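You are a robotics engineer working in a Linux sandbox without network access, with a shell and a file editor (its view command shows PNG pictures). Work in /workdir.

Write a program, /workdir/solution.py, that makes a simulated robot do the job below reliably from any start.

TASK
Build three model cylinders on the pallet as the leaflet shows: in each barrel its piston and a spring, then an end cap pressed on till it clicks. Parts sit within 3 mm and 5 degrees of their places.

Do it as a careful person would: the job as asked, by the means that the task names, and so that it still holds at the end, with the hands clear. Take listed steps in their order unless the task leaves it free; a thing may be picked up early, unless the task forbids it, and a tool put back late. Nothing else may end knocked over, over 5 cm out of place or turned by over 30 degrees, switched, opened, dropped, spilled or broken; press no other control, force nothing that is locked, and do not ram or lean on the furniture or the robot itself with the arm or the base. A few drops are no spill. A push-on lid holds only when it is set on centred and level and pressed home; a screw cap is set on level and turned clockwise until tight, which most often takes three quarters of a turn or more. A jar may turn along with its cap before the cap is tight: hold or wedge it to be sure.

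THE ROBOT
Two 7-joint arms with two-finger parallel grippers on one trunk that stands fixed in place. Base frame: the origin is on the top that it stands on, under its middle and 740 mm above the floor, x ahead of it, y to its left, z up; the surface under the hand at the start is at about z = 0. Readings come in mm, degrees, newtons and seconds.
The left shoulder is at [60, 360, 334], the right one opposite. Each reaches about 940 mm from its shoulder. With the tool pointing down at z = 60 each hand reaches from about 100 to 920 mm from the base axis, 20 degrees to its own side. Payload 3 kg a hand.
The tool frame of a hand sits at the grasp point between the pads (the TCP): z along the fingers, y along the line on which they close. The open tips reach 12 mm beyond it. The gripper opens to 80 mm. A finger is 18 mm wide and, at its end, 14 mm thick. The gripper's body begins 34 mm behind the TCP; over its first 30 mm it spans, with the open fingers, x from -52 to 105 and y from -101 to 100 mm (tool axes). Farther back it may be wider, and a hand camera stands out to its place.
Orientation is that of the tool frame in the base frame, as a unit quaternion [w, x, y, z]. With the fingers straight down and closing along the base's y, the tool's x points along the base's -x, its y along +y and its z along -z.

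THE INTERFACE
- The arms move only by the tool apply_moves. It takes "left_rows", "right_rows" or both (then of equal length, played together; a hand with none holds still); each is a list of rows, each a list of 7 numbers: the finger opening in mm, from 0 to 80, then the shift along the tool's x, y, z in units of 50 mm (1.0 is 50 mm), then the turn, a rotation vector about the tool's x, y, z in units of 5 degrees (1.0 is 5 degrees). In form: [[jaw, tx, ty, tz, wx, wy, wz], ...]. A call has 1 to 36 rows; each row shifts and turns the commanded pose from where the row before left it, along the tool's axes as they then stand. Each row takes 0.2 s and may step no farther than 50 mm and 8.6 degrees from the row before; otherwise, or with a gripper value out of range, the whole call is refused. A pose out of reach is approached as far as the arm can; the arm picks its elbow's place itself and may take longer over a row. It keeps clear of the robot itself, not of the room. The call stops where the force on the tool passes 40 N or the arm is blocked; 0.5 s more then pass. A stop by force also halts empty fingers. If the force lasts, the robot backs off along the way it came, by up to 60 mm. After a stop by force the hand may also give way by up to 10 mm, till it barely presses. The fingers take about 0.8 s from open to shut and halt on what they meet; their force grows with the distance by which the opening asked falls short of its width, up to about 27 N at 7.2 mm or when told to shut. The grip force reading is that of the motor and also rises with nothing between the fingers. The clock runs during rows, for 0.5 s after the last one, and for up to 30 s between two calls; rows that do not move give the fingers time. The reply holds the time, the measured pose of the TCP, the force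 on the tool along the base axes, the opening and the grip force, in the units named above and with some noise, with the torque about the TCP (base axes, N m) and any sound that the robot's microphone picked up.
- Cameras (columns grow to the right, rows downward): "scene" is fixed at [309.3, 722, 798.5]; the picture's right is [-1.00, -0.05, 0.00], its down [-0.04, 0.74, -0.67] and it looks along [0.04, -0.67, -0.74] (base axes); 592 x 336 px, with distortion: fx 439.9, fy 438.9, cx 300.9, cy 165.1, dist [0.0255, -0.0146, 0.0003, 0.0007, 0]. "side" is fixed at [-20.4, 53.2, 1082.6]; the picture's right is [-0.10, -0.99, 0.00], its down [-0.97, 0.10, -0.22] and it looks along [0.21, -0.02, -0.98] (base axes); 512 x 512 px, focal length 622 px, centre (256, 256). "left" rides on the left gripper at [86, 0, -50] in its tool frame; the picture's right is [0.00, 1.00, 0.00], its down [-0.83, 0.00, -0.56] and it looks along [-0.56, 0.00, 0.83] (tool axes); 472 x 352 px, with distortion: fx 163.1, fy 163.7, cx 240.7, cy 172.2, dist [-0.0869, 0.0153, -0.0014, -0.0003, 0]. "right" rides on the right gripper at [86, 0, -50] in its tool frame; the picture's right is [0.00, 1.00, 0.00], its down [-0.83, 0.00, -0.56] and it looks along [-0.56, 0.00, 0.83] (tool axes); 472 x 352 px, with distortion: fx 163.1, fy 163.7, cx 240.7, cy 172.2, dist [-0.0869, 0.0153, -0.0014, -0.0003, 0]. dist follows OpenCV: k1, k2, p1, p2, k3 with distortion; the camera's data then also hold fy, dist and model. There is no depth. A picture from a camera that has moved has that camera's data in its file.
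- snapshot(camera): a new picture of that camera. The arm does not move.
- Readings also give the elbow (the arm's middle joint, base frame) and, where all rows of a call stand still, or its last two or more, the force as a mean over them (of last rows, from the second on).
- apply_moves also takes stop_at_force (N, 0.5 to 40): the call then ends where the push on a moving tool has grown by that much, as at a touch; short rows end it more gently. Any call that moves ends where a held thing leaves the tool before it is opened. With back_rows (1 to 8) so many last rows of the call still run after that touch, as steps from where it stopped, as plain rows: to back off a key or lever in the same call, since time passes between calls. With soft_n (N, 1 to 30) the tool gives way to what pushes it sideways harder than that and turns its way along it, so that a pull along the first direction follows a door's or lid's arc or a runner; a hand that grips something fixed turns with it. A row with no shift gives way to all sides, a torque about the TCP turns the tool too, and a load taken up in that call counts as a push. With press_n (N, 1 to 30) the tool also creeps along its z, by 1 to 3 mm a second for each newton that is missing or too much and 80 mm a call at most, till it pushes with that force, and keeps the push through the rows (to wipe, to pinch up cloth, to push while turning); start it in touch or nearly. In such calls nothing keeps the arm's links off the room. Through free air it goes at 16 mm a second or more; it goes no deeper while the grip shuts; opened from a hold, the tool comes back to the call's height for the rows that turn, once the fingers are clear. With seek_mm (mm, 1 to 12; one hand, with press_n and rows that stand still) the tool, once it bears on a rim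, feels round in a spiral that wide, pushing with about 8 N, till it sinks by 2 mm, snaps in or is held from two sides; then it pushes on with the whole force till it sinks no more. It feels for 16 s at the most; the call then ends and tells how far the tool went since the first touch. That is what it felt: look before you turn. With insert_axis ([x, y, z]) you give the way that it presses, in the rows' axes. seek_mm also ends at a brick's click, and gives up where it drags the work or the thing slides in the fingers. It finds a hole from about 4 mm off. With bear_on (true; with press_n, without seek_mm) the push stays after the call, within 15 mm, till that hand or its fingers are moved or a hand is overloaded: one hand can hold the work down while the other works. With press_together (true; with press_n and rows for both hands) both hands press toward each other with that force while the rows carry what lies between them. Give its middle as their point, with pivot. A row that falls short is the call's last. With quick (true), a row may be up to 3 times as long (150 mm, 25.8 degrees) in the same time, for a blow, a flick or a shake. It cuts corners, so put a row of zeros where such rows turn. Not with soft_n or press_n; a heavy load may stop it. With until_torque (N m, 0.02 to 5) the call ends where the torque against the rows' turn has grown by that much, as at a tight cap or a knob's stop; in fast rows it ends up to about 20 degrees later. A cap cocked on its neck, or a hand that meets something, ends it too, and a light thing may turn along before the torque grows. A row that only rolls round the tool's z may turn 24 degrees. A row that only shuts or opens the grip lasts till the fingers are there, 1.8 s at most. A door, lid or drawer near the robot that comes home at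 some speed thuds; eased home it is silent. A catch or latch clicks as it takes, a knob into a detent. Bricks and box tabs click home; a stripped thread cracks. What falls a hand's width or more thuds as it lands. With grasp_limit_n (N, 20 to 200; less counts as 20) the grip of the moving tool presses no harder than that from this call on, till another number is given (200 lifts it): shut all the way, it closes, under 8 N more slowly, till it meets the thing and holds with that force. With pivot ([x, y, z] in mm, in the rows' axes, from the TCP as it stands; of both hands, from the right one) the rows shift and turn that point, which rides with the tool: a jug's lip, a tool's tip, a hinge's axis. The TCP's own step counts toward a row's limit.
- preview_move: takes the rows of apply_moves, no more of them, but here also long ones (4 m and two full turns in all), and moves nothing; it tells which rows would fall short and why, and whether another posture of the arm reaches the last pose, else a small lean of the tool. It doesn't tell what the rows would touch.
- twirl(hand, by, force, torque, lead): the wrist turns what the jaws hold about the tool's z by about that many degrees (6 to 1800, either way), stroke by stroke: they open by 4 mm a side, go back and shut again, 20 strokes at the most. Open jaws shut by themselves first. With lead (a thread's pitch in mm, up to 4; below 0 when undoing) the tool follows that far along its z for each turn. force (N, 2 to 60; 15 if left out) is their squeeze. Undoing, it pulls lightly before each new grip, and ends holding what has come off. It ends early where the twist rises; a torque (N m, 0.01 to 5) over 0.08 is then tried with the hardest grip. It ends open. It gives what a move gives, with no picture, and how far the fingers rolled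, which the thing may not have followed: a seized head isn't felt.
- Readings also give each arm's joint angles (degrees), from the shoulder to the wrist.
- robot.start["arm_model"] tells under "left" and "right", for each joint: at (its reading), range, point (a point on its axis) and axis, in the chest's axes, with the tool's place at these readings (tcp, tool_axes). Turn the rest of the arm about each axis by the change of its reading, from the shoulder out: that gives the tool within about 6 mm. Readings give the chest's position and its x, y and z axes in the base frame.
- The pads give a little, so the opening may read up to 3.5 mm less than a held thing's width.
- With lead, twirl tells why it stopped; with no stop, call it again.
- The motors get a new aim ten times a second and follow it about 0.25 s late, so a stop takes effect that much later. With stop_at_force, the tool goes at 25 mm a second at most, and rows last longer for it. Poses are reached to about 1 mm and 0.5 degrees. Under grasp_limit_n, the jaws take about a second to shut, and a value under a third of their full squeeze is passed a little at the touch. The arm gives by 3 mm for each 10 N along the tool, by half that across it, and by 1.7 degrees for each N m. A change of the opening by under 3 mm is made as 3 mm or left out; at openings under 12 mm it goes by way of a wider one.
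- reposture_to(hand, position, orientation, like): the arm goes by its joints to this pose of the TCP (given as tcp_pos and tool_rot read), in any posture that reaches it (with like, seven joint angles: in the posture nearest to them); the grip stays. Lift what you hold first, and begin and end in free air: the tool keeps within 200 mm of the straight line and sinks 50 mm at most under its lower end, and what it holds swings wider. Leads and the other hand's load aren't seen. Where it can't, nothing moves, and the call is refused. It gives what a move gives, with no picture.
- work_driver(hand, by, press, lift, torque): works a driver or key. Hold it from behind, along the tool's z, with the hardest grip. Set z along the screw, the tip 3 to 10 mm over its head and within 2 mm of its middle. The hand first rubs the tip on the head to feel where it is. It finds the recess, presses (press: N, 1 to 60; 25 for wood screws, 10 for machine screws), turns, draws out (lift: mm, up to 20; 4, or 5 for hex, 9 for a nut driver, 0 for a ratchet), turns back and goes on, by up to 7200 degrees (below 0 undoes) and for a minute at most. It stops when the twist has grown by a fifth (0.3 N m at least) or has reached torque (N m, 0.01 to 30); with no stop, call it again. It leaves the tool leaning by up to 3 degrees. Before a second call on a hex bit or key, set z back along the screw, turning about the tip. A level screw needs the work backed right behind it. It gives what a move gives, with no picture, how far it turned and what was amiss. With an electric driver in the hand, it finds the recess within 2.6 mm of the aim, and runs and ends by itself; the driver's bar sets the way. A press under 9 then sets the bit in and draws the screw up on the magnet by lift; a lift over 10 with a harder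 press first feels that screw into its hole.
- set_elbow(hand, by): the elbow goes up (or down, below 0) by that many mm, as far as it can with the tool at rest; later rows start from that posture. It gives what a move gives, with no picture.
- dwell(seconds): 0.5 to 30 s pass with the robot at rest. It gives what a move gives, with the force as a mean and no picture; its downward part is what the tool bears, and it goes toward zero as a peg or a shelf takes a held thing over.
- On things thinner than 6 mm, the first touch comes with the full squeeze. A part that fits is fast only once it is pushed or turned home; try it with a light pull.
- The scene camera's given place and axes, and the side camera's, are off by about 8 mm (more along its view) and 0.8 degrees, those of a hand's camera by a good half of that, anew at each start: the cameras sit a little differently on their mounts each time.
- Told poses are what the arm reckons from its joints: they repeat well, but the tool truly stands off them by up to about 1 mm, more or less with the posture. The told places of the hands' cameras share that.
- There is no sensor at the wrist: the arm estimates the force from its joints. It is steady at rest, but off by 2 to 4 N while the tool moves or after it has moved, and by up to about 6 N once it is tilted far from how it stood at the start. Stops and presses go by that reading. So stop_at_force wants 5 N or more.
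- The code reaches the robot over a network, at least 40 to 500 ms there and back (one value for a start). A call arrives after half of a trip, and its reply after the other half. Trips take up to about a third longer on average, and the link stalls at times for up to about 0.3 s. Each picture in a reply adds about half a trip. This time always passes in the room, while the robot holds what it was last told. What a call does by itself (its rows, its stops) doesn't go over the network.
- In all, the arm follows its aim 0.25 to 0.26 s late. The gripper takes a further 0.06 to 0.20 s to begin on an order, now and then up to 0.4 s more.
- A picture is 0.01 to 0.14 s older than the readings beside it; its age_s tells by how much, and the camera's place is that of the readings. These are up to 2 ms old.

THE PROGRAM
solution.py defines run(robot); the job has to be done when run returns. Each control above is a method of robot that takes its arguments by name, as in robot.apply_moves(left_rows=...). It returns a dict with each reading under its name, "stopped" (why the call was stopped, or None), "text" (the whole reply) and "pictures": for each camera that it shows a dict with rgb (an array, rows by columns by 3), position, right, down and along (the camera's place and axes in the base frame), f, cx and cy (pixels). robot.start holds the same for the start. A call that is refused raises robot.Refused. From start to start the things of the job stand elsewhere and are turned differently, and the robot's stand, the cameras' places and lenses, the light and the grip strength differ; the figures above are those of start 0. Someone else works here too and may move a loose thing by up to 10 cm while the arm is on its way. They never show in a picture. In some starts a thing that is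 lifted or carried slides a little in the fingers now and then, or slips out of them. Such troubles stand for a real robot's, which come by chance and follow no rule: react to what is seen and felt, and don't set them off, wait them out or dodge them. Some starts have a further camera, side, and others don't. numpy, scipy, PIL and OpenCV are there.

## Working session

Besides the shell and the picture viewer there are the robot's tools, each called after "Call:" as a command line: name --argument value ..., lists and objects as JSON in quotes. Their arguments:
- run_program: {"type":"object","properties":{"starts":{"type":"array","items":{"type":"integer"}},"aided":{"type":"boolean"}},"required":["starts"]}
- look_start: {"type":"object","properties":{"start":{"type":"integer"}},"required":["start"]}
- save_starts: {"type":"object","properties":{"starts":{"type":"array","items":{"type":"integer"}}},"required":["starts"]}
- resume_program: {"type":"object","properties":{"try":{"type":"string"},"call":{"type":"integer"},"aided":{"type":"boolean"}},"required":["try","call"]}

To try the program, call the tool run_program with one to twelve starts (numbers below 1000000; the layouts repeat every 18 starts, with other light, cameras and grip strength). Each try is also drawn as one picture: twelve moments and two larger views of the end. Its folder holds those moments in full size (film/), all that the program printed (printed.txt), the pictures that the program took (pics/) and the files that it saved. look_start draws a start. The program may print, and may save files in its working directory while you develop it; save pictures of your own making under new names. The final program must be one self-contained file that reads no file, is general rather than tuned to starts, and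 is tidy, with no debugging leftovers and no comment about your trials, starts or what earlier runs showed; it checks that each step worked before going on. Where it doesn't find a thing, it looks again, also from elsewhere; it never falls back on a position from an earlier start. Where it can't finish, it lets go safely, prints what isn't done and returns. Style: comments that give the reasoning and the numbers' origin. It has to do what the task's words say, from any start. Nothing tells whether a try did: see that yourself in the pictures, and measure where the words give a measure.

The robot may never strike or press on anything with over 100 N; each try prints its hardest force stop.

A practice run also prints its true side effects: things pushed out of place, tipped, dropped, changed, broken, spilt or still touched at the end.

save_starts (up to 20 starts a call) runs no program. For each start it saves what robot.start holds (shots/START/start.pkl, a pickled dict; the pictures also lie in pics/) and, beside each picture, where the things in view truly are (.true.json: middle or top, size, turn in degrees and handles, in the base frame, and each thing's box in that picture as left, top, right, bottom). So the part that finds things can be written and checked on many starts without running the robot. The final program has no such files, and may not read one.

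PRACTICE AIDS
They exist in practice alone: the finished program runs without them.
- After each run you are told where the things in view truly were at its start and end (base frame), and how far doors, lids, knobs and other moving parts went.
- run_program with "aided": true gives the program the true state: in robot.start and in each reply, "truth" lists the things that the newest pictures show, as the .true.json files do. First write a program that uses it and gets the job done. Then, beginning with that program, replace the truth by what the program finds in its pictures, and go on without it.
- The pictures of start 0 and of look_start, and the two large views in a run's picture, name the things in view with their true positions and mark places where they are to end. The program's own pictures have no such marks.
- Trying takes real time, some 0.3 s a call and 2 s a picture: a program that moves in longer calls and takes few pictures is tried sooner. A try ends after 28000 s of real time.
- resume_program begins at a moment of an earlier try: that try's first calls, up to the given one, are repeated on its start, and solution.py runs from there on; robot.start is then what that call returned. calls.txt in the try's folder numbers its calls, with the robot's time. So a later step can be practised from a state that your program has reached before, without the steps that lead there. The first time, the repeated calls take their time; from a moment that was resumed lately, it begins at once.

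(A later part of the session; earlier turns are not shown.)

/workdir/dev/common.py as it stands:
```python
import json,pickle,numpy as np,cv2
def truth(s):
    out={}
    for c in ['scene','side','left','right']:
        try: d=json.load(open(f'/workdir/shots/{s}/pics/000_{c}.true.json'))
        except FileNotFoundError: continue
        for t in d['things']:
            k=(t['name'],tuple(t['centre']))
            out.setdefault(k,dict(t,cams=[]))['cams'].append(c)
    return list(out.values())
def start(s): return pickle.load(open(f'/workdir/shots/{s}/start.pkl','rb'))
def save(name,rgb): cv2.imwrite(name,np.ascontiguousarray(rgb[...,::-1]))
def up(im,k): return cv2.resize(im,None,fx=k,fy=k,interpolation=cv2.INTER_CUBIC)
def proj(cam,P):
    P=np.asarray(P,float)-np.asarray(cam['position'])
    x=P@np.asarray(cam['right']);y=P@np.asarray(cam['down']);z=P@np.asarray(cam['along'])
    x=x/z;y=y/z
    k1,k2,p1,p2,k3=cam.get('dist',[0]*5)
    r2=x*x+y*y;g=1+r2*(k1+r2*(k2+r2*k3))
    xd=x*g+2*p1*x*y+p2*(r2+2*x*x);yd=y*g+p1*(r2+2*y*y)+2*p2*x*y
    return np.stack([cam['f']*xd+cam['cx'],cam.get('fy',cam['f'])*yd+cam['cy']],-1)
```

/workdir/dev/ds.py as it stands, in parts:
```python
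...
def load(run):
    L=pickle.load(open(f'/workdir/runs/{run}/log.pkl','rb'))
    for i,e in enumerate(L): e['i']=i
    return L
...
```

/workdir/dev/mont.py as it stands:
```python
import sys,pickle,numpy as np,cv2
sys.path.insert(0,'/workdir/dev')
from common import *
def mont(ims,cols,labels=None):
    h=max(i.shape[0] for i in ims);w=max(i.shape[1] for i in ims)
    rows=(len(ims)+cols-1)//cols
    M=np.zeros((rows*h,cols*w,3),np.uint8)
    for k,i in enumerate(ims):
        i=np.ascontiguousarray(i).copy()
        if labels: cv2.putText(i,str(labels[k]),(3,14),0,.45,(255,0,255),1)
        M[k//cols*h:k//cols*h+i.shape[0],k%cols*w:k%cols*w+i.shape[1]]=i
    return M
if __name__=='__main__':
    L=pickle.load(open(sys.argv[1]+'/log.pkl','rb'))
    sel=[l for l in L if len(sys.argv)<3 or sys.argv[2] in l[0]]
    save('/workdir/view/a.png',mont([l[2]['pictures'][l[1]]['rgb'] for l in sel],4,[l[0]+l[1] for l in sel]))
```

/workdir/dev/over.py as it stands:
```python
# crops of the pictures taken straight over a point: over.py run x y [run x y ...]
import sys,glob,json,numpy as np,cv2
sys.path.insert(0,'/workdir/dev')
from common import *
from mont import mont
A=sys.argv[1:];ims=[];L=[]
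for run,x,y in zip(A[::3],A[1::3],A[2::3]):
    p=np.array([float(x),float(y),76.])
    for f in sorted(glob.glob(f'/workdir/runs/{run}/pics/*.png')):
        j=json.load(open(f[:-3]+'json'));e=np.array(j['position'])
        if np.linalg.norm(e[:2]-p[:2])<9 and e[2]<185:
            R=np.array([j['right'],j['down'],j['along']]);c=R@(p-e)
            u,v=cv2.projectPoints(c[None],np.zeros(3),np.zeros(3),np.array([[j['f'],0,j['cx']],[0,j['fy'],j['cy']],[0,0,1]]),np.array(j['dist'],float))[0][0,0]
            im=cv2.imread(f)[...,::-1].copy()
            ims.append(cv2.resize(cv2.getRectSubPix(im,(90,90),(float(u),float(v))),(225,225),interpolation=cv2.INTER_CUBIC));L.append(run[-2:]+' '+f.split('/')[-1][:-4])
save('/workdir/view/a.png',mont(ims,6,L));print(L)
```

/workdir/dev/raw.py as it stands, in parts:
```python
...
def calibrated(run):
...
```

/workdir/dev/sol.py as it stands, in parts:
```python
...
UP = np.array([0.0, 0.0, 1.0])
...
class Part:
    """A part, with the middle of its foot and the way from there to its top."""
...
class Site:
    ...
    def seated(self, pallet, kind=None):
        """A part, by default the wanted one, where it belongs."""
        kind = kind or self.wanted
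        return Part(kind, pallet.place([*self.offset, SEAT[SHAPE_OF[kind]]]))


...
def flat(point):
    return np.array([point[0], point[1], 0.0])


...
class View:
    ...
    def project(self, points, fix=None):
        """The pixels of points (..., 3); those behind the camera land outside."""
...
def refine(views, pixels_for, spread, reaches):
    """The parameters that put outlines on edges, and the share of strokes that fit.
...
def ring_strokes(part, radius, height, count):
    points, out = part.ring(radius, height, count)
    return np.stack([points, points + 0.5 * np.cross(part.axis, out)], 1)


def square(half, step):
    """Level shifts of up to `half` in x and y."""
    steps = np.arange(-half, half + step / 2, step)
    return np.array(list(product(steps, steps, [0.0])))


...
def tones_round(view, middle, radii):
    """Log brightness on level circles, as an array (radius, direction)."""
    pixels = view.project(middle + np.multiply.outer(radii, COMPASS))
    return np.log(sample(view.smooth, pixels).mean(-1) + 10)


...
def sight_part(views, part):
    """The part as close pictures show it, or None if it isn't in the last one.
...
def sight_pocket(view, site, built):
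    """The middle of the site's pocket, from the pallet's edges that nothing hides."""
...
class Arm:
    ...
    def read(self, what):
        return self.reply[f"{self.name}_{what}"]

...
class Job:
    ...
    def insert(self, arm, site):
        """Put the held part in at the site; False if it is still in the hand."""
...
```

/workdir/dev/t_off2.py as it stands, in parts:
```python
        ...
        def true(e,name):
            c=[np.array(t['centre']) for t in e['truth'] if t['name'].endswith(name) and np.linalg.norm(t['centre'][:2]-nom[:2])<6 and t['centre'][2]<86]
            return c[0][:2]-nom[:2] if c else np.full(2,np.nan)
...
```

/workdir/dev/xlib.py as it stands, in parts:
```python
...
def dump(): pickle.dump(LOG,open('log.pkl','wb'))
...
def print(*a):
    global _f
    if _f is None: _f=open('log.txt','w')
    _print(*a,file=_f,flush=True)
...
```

View /workdir/view/a.png

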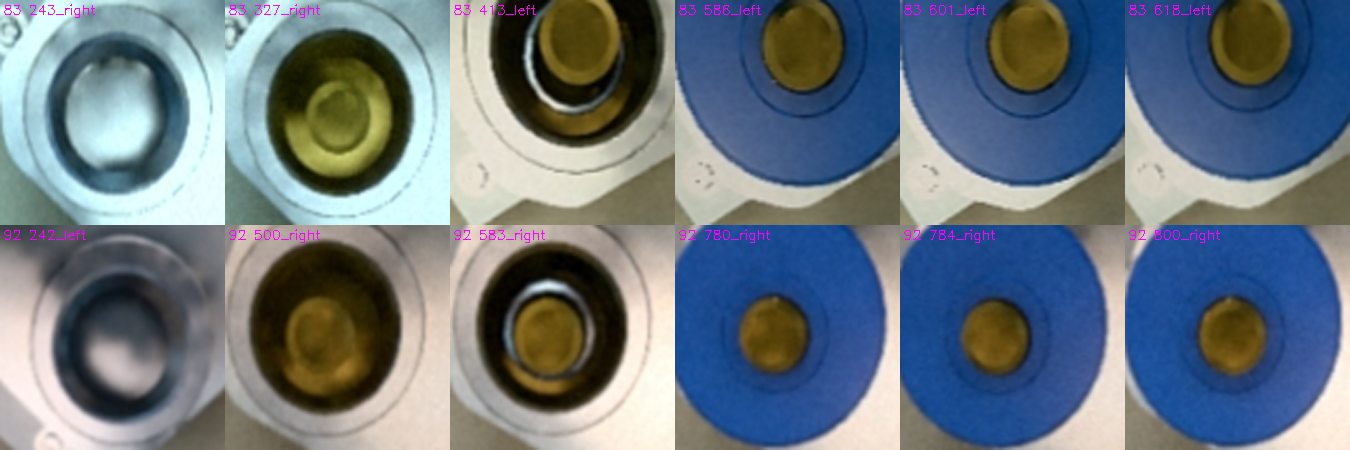

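```bash
cd /workdir && python3 dev/over.py 035_start87 261 -73 035_start87 319 -73; cat dev/raw.py; python3 -c "
import json,glob
f=sorted(glob.glob('shots/*/pics/*.true.json'))[0];print(open(f).read()[:500])"; cat src/90_log.py
```

```text
['87 1042_right', '87 1152_left', '87 1156_left', '87 1170_left', '87 215_left', '87 950_left', '87 1067_right', '87 1307_right', '87 1311_right', '87 1325_right', '87 1335_right', '87 891_right', '87 980_right']
"""Views from the pictures of an unlogged run"""
from plan_test import *
import glob,json
CAM=np.array([[0,1,0],[-0.829,0,-0.559],[-0.559,0,0.829]]).T
def raw(run,width=30):
    s=int(run.split('start')[1]);j=setup(s%18);arms={a.name:FakeArm(a.name) for a in j.arms};V={}
    for f in sorted(glob.glob(f'/workdir/runs/{run}/pics/*.json')):
        n,name=f.split('/')[-1][:-5].split('_');n=int(n)
        if n==0: continue
        p=json.load(open(f));p['rgb']=cv2.imread(f[:-4]+'png')[...,::-1]
        a=arms[name];a.rot=np.array([p[k] for k in('right','down','along')]).T@CAM.T;a.pos=np.array(p['position'])-a.rot@CAMERA_AT;a.width=width
        V[n]=View(p,a);V[n].n=n
    return j,arms,V
def calibrated(run):
    j,arms,V=raw(run);N=sorted(V)
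    pal=find_pallet([V[n] for n in N[:6]])
    sw=[n for n in N[6:] if abs(V[n].told_pos[2]-290)<5]
    for name,a in arms.items():
        vs=[V[n] for n in N[6:] if n<sw[0] and V[n].arm is a]
        a.lens_fix,a.pallet,share=fit_camera(vs,pal)
    j.room.furnish(Frame(np.mean([a.pallet.origin for a in arms.values()],0),a.pallet.yaw),find_leaflet([V[n] for n in N[:6]]))
    j.room.first_views=[V[n] for n in sw[:16]]
    return j,arms,V,sw
{"time_s": 0.0, "things": [{"name": "red cylinder barrel", "centre": [352.0, 194.0, 16.0], "size": [36.0, 36.0, 32.0], "yaw": -28.0, "tilt": 0, "foot_top_z": [0.0, 32.0]}, {"name": "brass rod piston", "centre": [152.0, 79.0, 22.0], "size": [25.0, 25.0, 44.0], "yaw": -88.0, "tilt": 0, "foot_top_z": [0.0, 44.0]}, {"name": "return spring", "centre": [456.0, -8.0, 9.0], "size": [17.0, 17.0, 17.0], "yaw": -105.0, "tilt": 0, "foot_top_z": [0.0, 17.0], "box": [28, 48, 50, 61]}, {"name": "black cylinder
# ---- practice only: logging
import pickle, sys, time, traceback
np.set_printoptions(suppress=True, precision=1, linewidth=200)
LOG = []; _F = []; NCALL = [0]; TRUTH = [None]
NAMES = {'red cylinder barrel': 'red barrel', 'black cylinder barrel': 'black barrel', 'silver cylinder barrel': 'silver barrel', 'brass rod piston': 'brass piston', 'nylon rod piston': 'nylon piston', 'return spring': 'spring', 'cylinder end cap': 'cap'}
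def note(*a):
    if not _F: _F.append(open('log.txt', 'w'))
    print(f'[{NCALL[0]}]', *[round(float(x), 2) if isinstance(x, float) else x for x in a], file=_F[0], flush=True)
def nearest(part, truth):
    T = [t for t in truth or [] if NAMES.get(t['name']) == part.kind]
    if not T: return 'no truth'
    t = min(T, key=lambda t: np.linalg.norm(part.middle - t['centre']))
    return f"err {part.middle - t['centre']} tilt {t['tilt']}"
class Spy:
    def __init__(s, robot): s._r = robot; s.start = robot.start; s.Refused = robot.Refused; s.truth = robot.start.get('truth')
    def __getattr__(s, name):
        f = getattr(s._r, name)
        def call(**kw):
            try: r = f(**kw)
            except s.Refused as e: note('EVENT refused', name, e); raise
            NCALL[0] += 1
            if NCALL[0] > 2200: raise RuntimeError('call cap')
            if name == 'snapshot': s.truth = TRUTH[0] = r.get('truth')
            if name == 'preview_move':
                if 'fall short' in r['text']: note('  preview', r['text'][:150])
            elif name != 'snapshot':
                h = kw.get('hand') or ('left' if 'left_rows' in kw else 'right')
                heard = [l for l in r['text'].split('\n') if l.startswith('heard')]
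                note('  ', name[:5], h[0], len(kw.get(h + '_rows', [])), r[h + '_tcp_pos'], 'F', r[h + '_force'], 'w', r[h + '_grip_width'], 'q', [int(q) for q in r[h + '_joint angles']], 't', r['time'], (r['stopped'] or '')[:110], heard or '')
                if heard and 'snap' not in heard[0] or r['stopped'] and 'as much as was asked' not in r['stopped']: note('EVENT', (r['stopped'] or '')[:90], heard)
                if name == 'reposture_to': note('EVENT reposture')
            return r
        return call
_vinit = View.__init__
def vinit(v, picture, arm):
    _vinit(v, picture, arm); v.truth = arm.robot.truth
    f = sys._getframe(2); tag = f.f_code.co_name
    if tag in ('pictures', '<listcomp>'): tag = f.f_back.f_code.co_name
    pic = dict(picture); pic['rgb'] = cv2.imencode('.png', np.ascontiguousarray(pic['rgb'][..., ::-1]))[1]
    held = arm.held and (arm.held.kind, arm.held.foot, arm.held.axis)
    part = f.f_locals.get('part'); site = f.f_locals.get('site')
    LOG.append(dict(tag=tag, call=NCALL[0], arm=arm.name, pic=pic, pos=arm.pos, rot=arm.rot, width=arm.read('grip_width'), truth=v.truth, held=held, fix=arm.lens_fix.copy(),
                    part=part and (part.kind, part.foot.copy(), part.axis.copy()), site=site and (site.offset, [(p.kind, p.foot.copy()) for p in site.parts])))
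    v.index = len(LOG) - 1
    note('   look', v.index, tag)
View.__init__ = vinit
def wrap(owner, name, before=None, after=None):
    f = owner[name] if isinstance(owner, dict) else getattr(owner, name)
    static = not isinstance(owner, dict) and isinstance(owner.__dict__[name], staticmethod)
    def g(*a):
        if before: before(*a)
        r = f(*a)
        if after: after(r, *a)
        return r
    if isinstance(owner, dict): owner[name] = g
    else: setattr(owner, name, staticmethod(g) if static else g)
G = globals()
def searched(r, j):
    truth = [t for e in LOG[-40:] for t in e['truth'] or []]
    errs = [(round(float(min([np.linalg.norm(p.middle - t['centre']) for t in truth if NAMES.get(t['name']) == p.kind], default=99)), 1), p.kind) for p in j.room.loose]
    note('STEP found', len(j.room.loose), 'view', len(LOG), 'worst', sorted(errs)[-1:], 'missing', dict(j.unfound), 'strays', [(p.kind, p.middle, p.axis) for p in j.room.loose if not p.standing or p.lowest > 5])
wrap(Job, 'search', before=lambda j: note('STEP search from view', len(LOG)), after=searched)
wrap(G, 'recognise', after=lambda r, v, g, room, c: note('STEP examine', g.kind, g.middle, g.axis, 'views', v and v[0].index, len(v), '->', *((r.middle, r.axis, float(close_merit(v, r)), nearest(r, [t for w in v for t in w.truth or []])) if r else ('refuted', nearest(g, [t for w in v for t in w.truth or []])))))
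wrap(G, 'fit_camera', after=lambda r, v, p: note('STEP camera', len(v), r[0], r[1].origin, 'share', float(r[2])))
wrap(G, 'find_leaflet', after=lambda r, v: note('STEP leaflet', r and (r.origin, round(float(r.yaw), 1))))
wrap(G, 'sight_part', after=lambda r, v, p: note(*(('  sight', p.kind, r.foot, 'moved', r.foot - p.foot, nearest(r, v[-1].truth)) if r else ('EVENT unseen', p.kind, p.middle, nearest(p, v[-1].truth)))))
def held_after(r, v, h):
    note('EVENT slid' if abs(r.foot[2] - h.foot[2]) > 1 or r.axis @ h.axis < 0.999 else '  held', h.kind, r.foot - h.foot, r.axis, nearest(r.moved(v.tool_rot, v.tool_pos), v.truth))
wrap(G, 'sight_held', after=held_after)
wrap(G, 'shows_seated', after=lambda r, v, p: note('STEP seated' if r else 'EVENT not seated', p.kind, float(seated_score(v, p)), nearest(p, v.truth)))
wrap(Job, 'pick', before=lambda j, a, p, pose: note('STEP pick', p.kind, p.middle, p.axis if not p.standing else '', a.name, int(pose.yaw), pose.pitch))
wrap(Job, 'put_down', before=lambda j, a, s: note('STEP put_down', a.held.kind, float(a.upright_pitch)))
wrap(Job, 'release', before=lambda j, a, s: note('STEP release pitch', float(a.pose.pitch), a.pos) if a.pos[2] < 60 else 0)
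wrap(Job, 'lower', after=lambda r, a, s, e: note('  lowered' if r else 'EVENT missed', s.kind, a.carried().foot))
def cap_note(r, j, a, s, p):
    T = LOG[-1]['truth'] or []; pal = [t['centre'] for t in T if 'pallet' in t['name']]
    c = pal and np.array(pal[0][:2]) + s.offset
    note('STEP cap off', np.round(r[1][:2], 2).tolist(), 'true', len(pal) and [(t['name'][-3:], (t['centre'][:2] - c).tolist()) for t in T if np.linalg.norm(t['centre'][:2] - c) < 6])
wrap(Job, 'sight_cap', after=cap_note)
wrap(Job, 'close', after=lambda r, j, s: note('STEP clicked' if s.clicked else 'EVENT no click'))
wrap(Job, 'seek_dropped', before=lambda j, s: note('EVENT lost', s.wanted))
def recover_note(p):
    if sys.exc_info()[0] not in (None, Lost): note('EVENT hindered', [f'{f.name}:{f.lineno}' for f in traceback.extract_tb(sys.exc_info()[2]) if f.name != 'g'])
    else: note('EVENT recover')
wrap(Pilot, 'recover', before=recover_note)
_run = run
def run(robot):
    t = time.time()
    try: _run(Spy(robot))
    except Exception:
        note('EVENT crash', traceback.format_exc()); print(traceback.format_exc()[-150:])
    finally:
        pickle.dump(LOG, open('log.pkl', 'wb')); note('STEP real', time.time() - t, 'cpu', time.process_time())
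```

View /workdir/view/a.png

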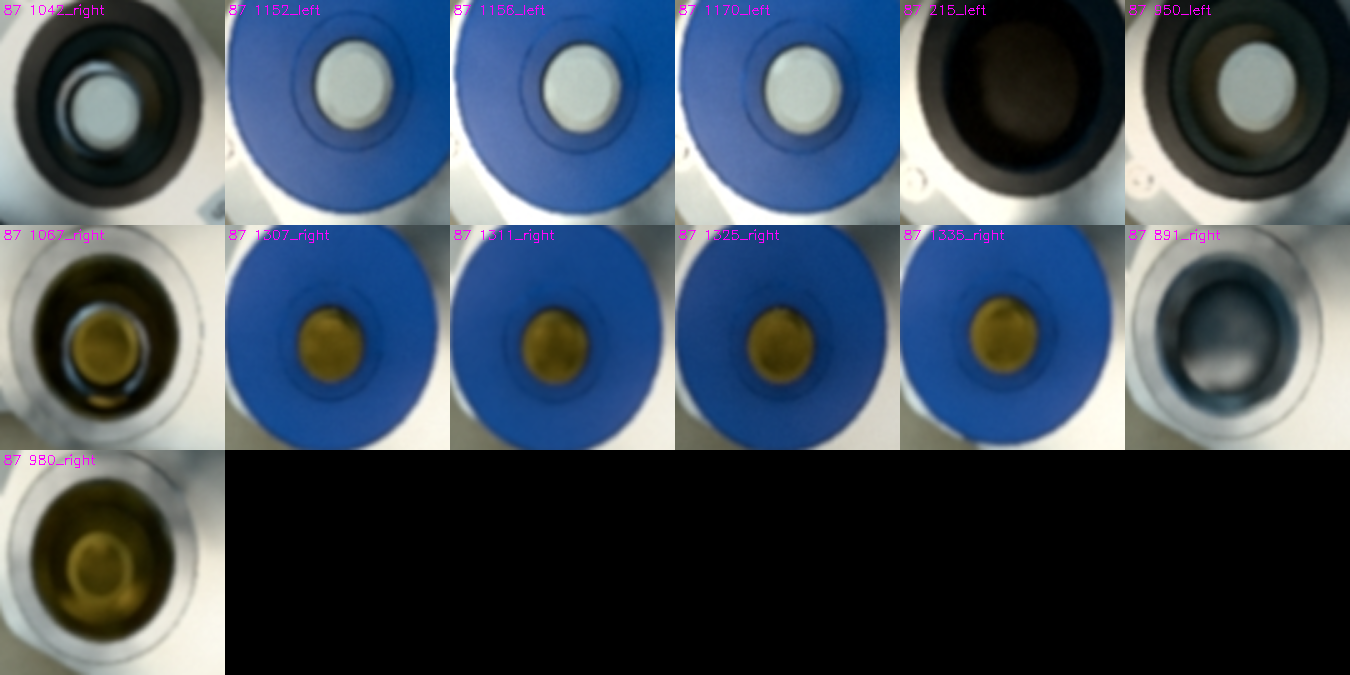

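```bash
cd /workdir && ls runs | tr '\n' ' ' | cut -c1-3000; echo; ls runs/*/log.pkl | wc -l; cat dev/common.py; ls dev; grep -n "def load\|def views" -A14 dev/*.py | head -60
```

```text
002_start1 003_start0 004_start0 005_start0 005_start1 005_start13 005_start16 005_start2 005_start7 006_start0 007_start0 008_start0 009_start0 010_start0 011_start2 011_start4 012_start1 012_start10 012_start11 012_start13 012_start2 012_start3 012_start4 012_start5 012_start6 012_start7 012_start8 012_start9 013_start2 014_start2 015_start2 016_start2 017_start18 017_start19 017_start24 018_start18 019_start20 019_start21 019_start22 019_start23 020_start25 020_start26 020_start27 020_start28 020_start29 020_start30 020_start31 020_start32 020_start33 020_start34 020_start35 020_start36 021_start26 021_start27 021_start28 021_start30 021_start34 021_start35 021_start36 022_start37 022_start38 022_start39 022_start40 022_start41 022_start42 022_start53 023_start43 023_start44 023_start45 023_start46 023_start47 023_start53 024_start48 024_start49 024_start50 024_start51 024_start52 024_start54 024_start55 025_start52 026_start56 026_start57 026_start58 026_start59 026_start60 026_start61 026_start71 027_start1002 027_start54321 027_start62 027_start63 027_start64 027_start65 028_start72 028_start73 028_start74 028_start75 028_start76 028_start77 028_start78 028_start79 028_start80 029_start2 030_start8 031_start8 032_start1 032_start10 032_start3 032_start8 033_start17 033_start22 033_start3 033_start44 033_start53 034_start1 034_start6 034_start8 035_start81 035_start82 035_start83 035_start84 035_start85 035_start86 035_start87 035_start88 035_start89 035_start90 035_start91 035_start92 

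100
import json,pickle,numpy as np,cv2
def truth(s):
    out={}
    for c in ['scene','side','left','right']:
        try: d=json.load(open(f'/workdir/shots/{s}/pics/000_{c}.true.json'))
        except FileNotFoundError: continue
        for t in d['things']:
            k=(t['name'],tuple(t['centre']))
            out.setdefault(k,dict(t,cams=[]))['cams'].append(c)
    return list(out.values())
def start(s): return pickle.load(open(f'/workdir/shots/{s}/start.pkl','rb'))
def save(name,rgb): cv2.imwrite(name,np.ascontiguousarray(rgb[...,::-1]))
def up(im,k): return cv2.resize(im,None,fx=k,fy=k,interpolation=cv2.INTER_CUBIC)
def proj(cam,P):
    P=np.asarray(P,float)-np.asarray(cam['position'])
    x=P@np.asarray(cam['right']);y=P@np.asarray(cam['down']);z=P@np.asarray(cam['along'])
    x=x/z;y=y/z
    k1,k2,p1,p2,k3=cam.get('dist',[0]*5)
    r2=x*x+y*y;g=1+r2*(k1+r2*(k2+r2*k3))
    xd=x*g+2*p1*x*y+p2*(r2+2*x*x);yd=y*g+p1*(r2+2*y*y)+2*p2*x*y
    return np.stack([cam['f']*xd+cam['cx'],cam.get('fy',cam['f'])*yd+cam['cy']],-1)
E
L
R
build.py
c1.txt
c2.txt
caps.pkl
common.py
dir.pkl
ds.py
ed.py
final_candidate_1.py
fix.pkl
hard.pkl
mont.py
off.pkl
over.py
plan_test.py
post.py
pp.py
prof.py
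q.py
raw.py
reach.py
reach2.py
slide.pkl
sol.py
spr.pkl
spr2.pkl
spr3.pkl
src_028
t36.py
t_51.py
t_52.py
t_busy.py
t_cal.py
t_cal2.py
t_cal3.py
t_close.py
t_cover.py
t_crop.py
t_dir.py
t_dir2.py
t_dir3.py
t_dir4.py
t_fall.py
t_fall2.py
t_false.py
t_far.py
t_find.py
t_fresh.py
t_fresh2.py
t_hand.py
t_hard.py
t_held.py
t_hem.py
t_inv.py
t_inv2.py
t_inv3.py
t_lay.py
t_leaf.py
t_leaf2.py
t_map.py
t_off.py
t_off2.py
t_off3.py
t_over.py
t_pal.py
t_pock.py
t_post2.py
t_post3.py
t_probe.py
t_probe2.py
t_probe3.py
t_probe4.py
t_probe5.py
t_rec.py
t_rec2.py
t_rims.py
t_ring.py
t_roll.py
t_scan.py
t_score.py
t_slide.py
t_smoke.py
t_sp.py
t_sp2.py
t_sp3.py
t_sp4.py
t_sp5.py
t_sp6.py
t_sp7.py
t_sp8.py
t_spots.py
t_tight.py
t_top.py
t_top2.py
t_top3.py
v0.py
xlib.py
dev/ds.py:5:def load(run):
dev/ds.py-6-    L=pickle.load(open(f'/workdir/runs/{run}/log.pkl','rb'))
dev/ds.py-7-    for i,e in enumerate(L): e['i']=i
dev/ds.py-8-    return L
dev/ds.py-9-def rgb(e):
dev/ds.py-10-    r=e['pic']['rgb']
dev/ds.py-11-    return r if r.ndim==3 else cv2.imdecode(r,1)[...,::-1].copy()
dev/ds.py-12-def pic(e): return dict(e['pic'],rgb=rgb(e))
dev/ds.py-13-if __name__=='__main__':
dev/ds.py-14-    L=load(sys.argv[1]);sel=sys.argv[2]
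dev/ds.py-15-    if sel[0].isdigit():
dev/ds.py-16-        idx=[]
dev/ds.py-17-        for s in sel.split(','):
dev/ds.py-18-            a=s.split('-');idx+=list(range(int(a[0]),int(a[-1])+1))
dev/ds.py-19-        S=[L[i] for i in idx]
--
dev/ds.py:26:def views(L,S,arms=None,sel=lambda e:True):
dev/ds.py-27-    arms=arms or {n:FakeArm(n) for n in('left','right')};out=[]
dev/ds.py-28-    for e in L:
dev/ds.py-29-        if not sel(e): continue
dev/ds.py-30-        a=arms[e['arm']];a.pos=e['pos'];a.rot=e['rot'];a.width=e['width']
dev/ds.py-31-        v=S.View(pic(e),a);v.e=e;v.truth=e['truth'];out.append(v)
dev/ds.py-32-    return out,arms
dev/ds.py-33-RUNS=[f'012_start{i}' for i in(1,2,3,4,5,6,7,8,9,10,11,13)]
dev/ds.py-34-np.set_printoptions(suppress=True,precision=2,linewidth=200)
dev/ds.py-35-def thing(L,name): return [t for e in L for t in e['truth'] if name in t['name']][0]
dev/ds.py-36-def draw(v,strokes,k=3,box=None,col=(255,0,255),im=None):
dev/ds.py-37-    if im is None: im=up(np.clip(v.rgb,0,255).astype(np.uint8),k)
dev/ds.py-38-    for p in v.project(strokes[:,0]):
dev/ds.py-39-        c=tuple(((p+.5)*k-.5).round().astype(int).tolist());cv2.circle(im,c,1 if k>2 else 0,col if v.shows(p[None])[0] else (0,255,255),-1)
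dev/ds.py-40-    return im
--
dev/v0.py:45:def load(s,run='005'):
dev/v0.py-46-    L=pickle.load(open(f'/workdir/runs/{run}_start{s}/log.pkl','rb'))
dev/v0.py-47-    return [(tag,c,View(sn['pictures'][c],last,c),sn['truth']) for tag,c,sn,last in L]
dev/v0.py-48-def place(P,q): return P@rv([0,0,np.radians(q[3])]).T+q[:3]
dev/v0.py-49-def calib(views,q,dims=D0,free=False,fixz=False):
dev/v0.py-50-    x=np.r_[np.zeros(6),q,dims]
dev/v0.py-51-    for reach in(9,6,4,2.5,2,2):
dev/v0.py-52-        P,T=pallet(x[10:]);obs=[]
dev/v0.py-53-        for v in views:
dev/v0.py-54-            v.set(x[:6]);obs.append(v.edges(place(P,x[6:10]),place(T,np.r_[0,0,0,x[9]]),reach))
dev/v0.py-55-        def res(y,raw=False):
dev/v0.py-56-            P=place(pallet(y[10:])[0],y[6:10]);out=[]
dev/v0.py-57-            for v,(e,n,w) in zip(views,obs):
dev/v0.py-58-                v.set(y[:6]);r=((v.project(P)-e)*n).sum(1);out.append(r[w>.5] if raw else r*w)
dev/v0.py-59-            if raw: return out
```

```bash
cd /workdir && cat > dev/t_ecc.py <<'EOF'
"""collect the check views of springs, with the truth then and at the end"""
import sys,glob,pickle
sys.path.insert(0,'/workdir/dev')
from ds import *
out=[]
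for d in sorted(glob.glob('/workdir/runs/02[0-7]_*/log.pkl')+glob.glob('/workdir/runs/03[2-4]_*/log.pkl')):
    run=d.split('/')[-2]
    try: L=load(run)
    except Exception as x: print(run,x);continue
    for e in L:
        if e['tag'] in('shows',) and e.get('part') and e['part'][0]=='spring' and e['truth']:
            foot=e['part'][1]
            def at(T,name):
                c=[t['centre'] for t in T or [] if name in t['name'] and np.linalg.norm(np.array(t['centre'][:2])-foot[:2])<7]
                return np.array(c[0],float) if c else None
            sp=at(e['truth'],'spring')
            if sp is None or abs(sp[2]-68)>2: continue
            last={}
            for f in L[e['i']:]:
                if at(f['truth'],'spring') is not None and at(f['truth'],'cap') is not None:
                    last={n:at(f['truth'],n) for n in('spring','piston','barrel','cap')}
            out.append(dict(run=run,e={k:v for k,v in e.items()},now={n:at(e['truth'],n) for n in('spring','piston','barrel')},last=last,
                kinds=[t['name'] for t in e['truth'] if np.linalg.norm(np.array(t['centre'][:2])-foot[:2])<7]))
pickle.dump(out,open('/workdir/dev/ecc.pkl','wb'))
print(len(out))
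rel=np.array([(o['now']['spring']-o['now']['barrel'])[:2] for o in out if o['now']['barrel'] is not None])
print('spring-barrel now',np.unique(np.linalg.norm(rel,axis=1).round(1),return_counts=True))
P=[o for o in out if o['last'] and o['last']['barrel'] is not None and o['now']['barrel'] is not None]
a=np.array([(o['now']['spring']-o['now']['barrel'])[:2] for o in P]);b=np.array([(o['last']['spring']-o['last']['barrel'])[:2] for o in P])
print(len(P),'end',np.unique(np.linalg.norm(b,axis=1).round(1),return_counts=True))
print('rms now',a.std(0),'end',b.std(0),'diff',(a-b).std(0),'slope',(a*b).sum()/(a*a).sum())
EOF
python3 dev/t_ecc.py; sed -n 20,26p dev/ds.py
```

```text
161
spring-barrel now (array([0. , 1. , 1.4, 2. , 2.2, 2.8]), array([44, 80, 31,  2,  3,  1]))
159 end (array([0. , 1. , 1.4, 2. , 2.2]), array([40, 72, 35,  7,  5]))
rms now [0.72 0.75] end [0.8  0.77] diff [0.6  0.63] slope 0.7192982456140351
    else: S=[e for e in L if sel in e['tag']]
    k=float(sys.argv[4]) if len(sys.argv)>4 else 1
    save('/workdir/view/a.png',mont([up(rgb(e),k) for e in S[:16]],int(sys.argv[3]) if len(sys.argv)>3 else 4,[f"{e['i']} {e['tag']} {e['arm'][0]}" for e in S]))
class FakeArm:
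    def __init__(s,name): s.name=name;s.lens_fix=np.zeros(6);s.side=1 if name=='left' else -1
    def read(s,w): return s.width
def views(L,S,arms=None,sel=lambda e:True):
```

```bash
cd /workdir && cat > dev/t_87.py <<'EOF'
import sys
sys.path.insert(0,'/workdir/dev')
from raw import *
np.set_printoptions(suppress=True,precision=2)
j,arms,V,sw=calibrated('035_start87')
site=j.room.sites[1]
def circle(v,c,r,z):
    p=Part('cap',np.array([*c[:2],z]));s=ring_strokes(p,r,0,48)
    by,share=refine([v],lambda v,b:v.project(s+[b[0],b[1],0]),[2,2],(4,3,2,2))
    return p.foot[:2]+by
def ridge(v,c):
    best=max(((np.mean(np.clip((lambda t:t[1]-np.maximum(t[0],t[2]))(tones_round(v,flat(c)+s+75.4*UP,np.array([6.8,7.6,8.4]))),0,None)),s) for s in square(3,0.1)),key=first)
    return c[:2]+best[1][:2]
v=V[1042];pocket=sight_pocket(v,site,[site.seated(v.arm.pallet,'black barrel')])
barrel=sight_part([v],site.seated(v.arm.pallet,'black barrel')).foot
rod=circle(v,barrel,5.0,93.8);spring=ridge(v,barrel)
print('before the cap: barrel-pocket',(barrel-pocket)[:2],'rod-barrel',rod-barrel[:2],'spring-rod',spring-rod,'spring-barrel',spring-barrel[:2])
for n in (1152,1156,1170):
    v=V[n];cap=site.seated(v.arm.pallet,'cap');pocket=sight_pocket(v,site,[cap,site.seated(v.arm.pallet,'black barrel')])
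    c=sight_part([v],cap).foot;r=circle(v,c,5.0,93.8)
    est=r-pocket[:2]+spring-rod
    print(n,'cap-pocket',(c-pocket)[:2],'rod-pocket',r-pocket[:2],'-> spring-pocket',est,round(float(np.linalg.norm(est)),2))
EOF
python3 dev/t_87.py
python3 - <<'EOF'
import glob,json,numpy as np
# table sweeps (camera at 290 mm or just under) after the first, per try
for s in range(81,93):
    F=sorted(glob.glob(f'/workdir/runs/035_start{s}/pics/*.json'),key=lambda f:int(f.split('/')[-1].split('_')[0]))
    N=[int(f.split('/')[-1].split('_')[0]) for f in F];Z=[json.load(open(f))['position'][2] for f in F]
    sw=[abs(z-290)<4 for z in Z];starts=[N[i] for i in range(1,len(F)-2) if sw[i] and sw[i+1] and sw[i+2] and not sw[i-1]]
    print(s,starts)
EOF
```

```text
before the cap: barrel-pocket [-0.47  0.44] rod-barrel [ 0.38 -0.23] spring-rod [ 1.12 -0.87] spring-barrel [ 1.5 -1.1]
1152 cap-pocket [-0.2   0.12] rod-pocket [-0.12 -0.04] -> spring-pocket [ 1.   -0.91] 1.35
1156 cap-pocket [-0.03  0.15] rod-pocket [-0.05 -0.05] -> spring-pocket [ 1.07 -0.92] 1.41
1170 cap-pocket [-0.02 -0.12] rod-pocket [ 0.35 -0.17] -> spring-pocket [ 1.47 -1.04] 1.8
81 [91, 391]
82 [93]
83 [90]
84 [99]
85 [93]
86 [95, 399]
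87 [93, 233, 498, 787]
88 [91]
89 [89, 310]
90 [93]
91 [91, 340, 495]
92 [89, 277]
```

```bash
cd /workdir && cat > dev/before.py <<'EOF'
# the last pictures before each repeated sweep of the table: before.py runno
import sys,glob,json,numpy as np,cv2
sys.path.insert(0,'/workdir/dev')
from common import *
from mont import mont
ims=[];L=[]
for d in sorted(glob.glob(f'/workdir/runs/{sys.argv[1]}_*')):
    F=sorted(glob.glob(d+'/pics/*.json'),key=lambda f:int(f.split('/')[-1].split('_')[0]))
    sw=[abs(json.load(open(f))['position'][2]-290)<4 for f in F]
    S=[i for i in range(1,len(F)-2) if sw[i] and sw[i+1] and sw[i+2] and not sw[i-1]]
    for i in S[1:]:
        for k in (i-2,i-1):
            ims.append(up(cv2.imread(F[k][:-4]+'png')[...,::-1].copy(),0.55));L.append(d.split('start')[1]+' '+F[k].split('/')[-1][:-5]+' >'+F[i].split('/')[-1].split('_')[0])
save('/workdir/view/a.png',mont(ims,6,L));print(L)
EOF
python3 dev/before.py 035; python3 -c "
import sys;sys.path.insert(0,'dev')
from common import *
for s in (15,17): print(s,[t['centre'] for t in truth(s) if 'pallet' in t['name']])"; cp solution.py dev/final_candidate_2.py
```

```text
['81 378_left >391', '81 380_left >391', '86 388_left >399', '86 390_left >399', '87 222_left >233', '87 224_left >233', '87 439_left >498', '87 441_left >498', '87 774_right >787', '87 776_right >787', '89 302_left >310', '89 305_left >310', '91 326_right >340', '91 328_right >340', '91 485_left >495', '91 487_left >495', '92 271_left >277', '92 274_left >277']
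15 []
17 []
```

View /workdir/view/a.png

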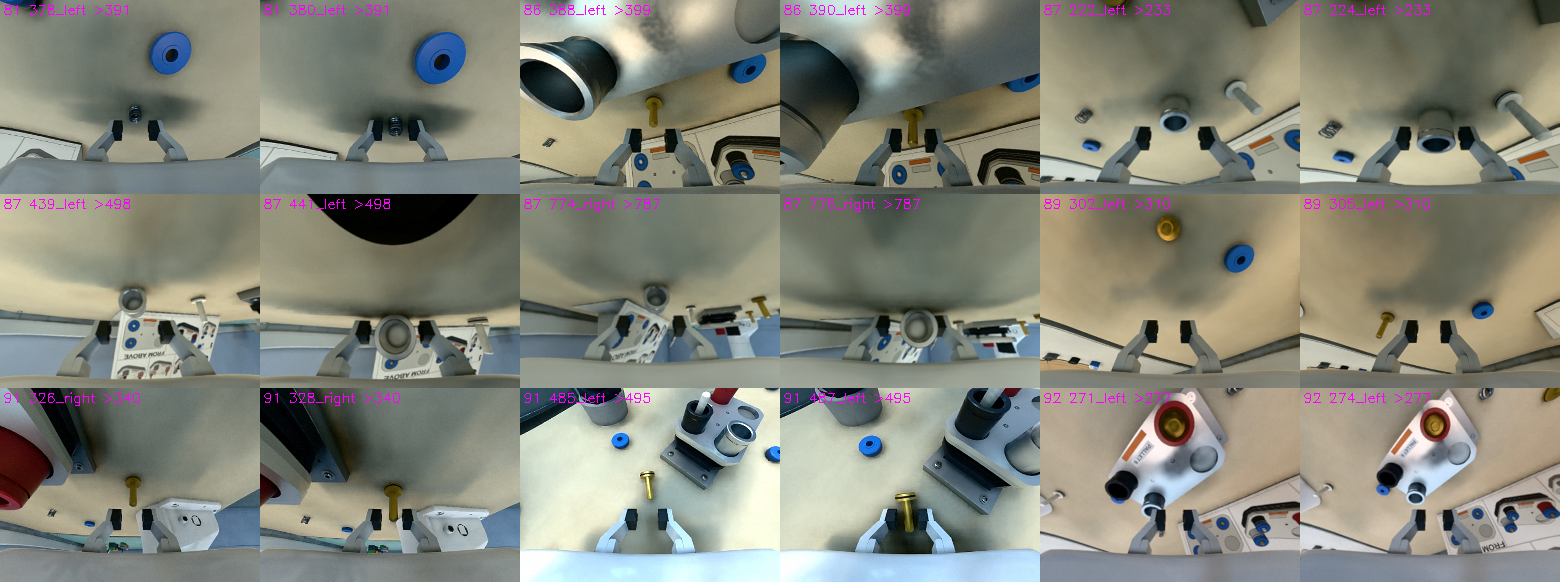

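```bash
cd /workdir && python3 - <<'EOF'
import sys;sys.path.insert(0,'dev')
from ds import *
for r in ('020_start33','022_start53'):
    print(r,{tuple(t['centre']) for e in load(r) for t in e['truth'] or [] if 'pallet' in t['name']})
EOF
cmp solution.py runs/035_start92/solution.py && echo same
```

```text
020_start33 {(290.0, -20.0, 30.0)}
022_start53 {(290.0, 130.0, 30.0)}
same
```

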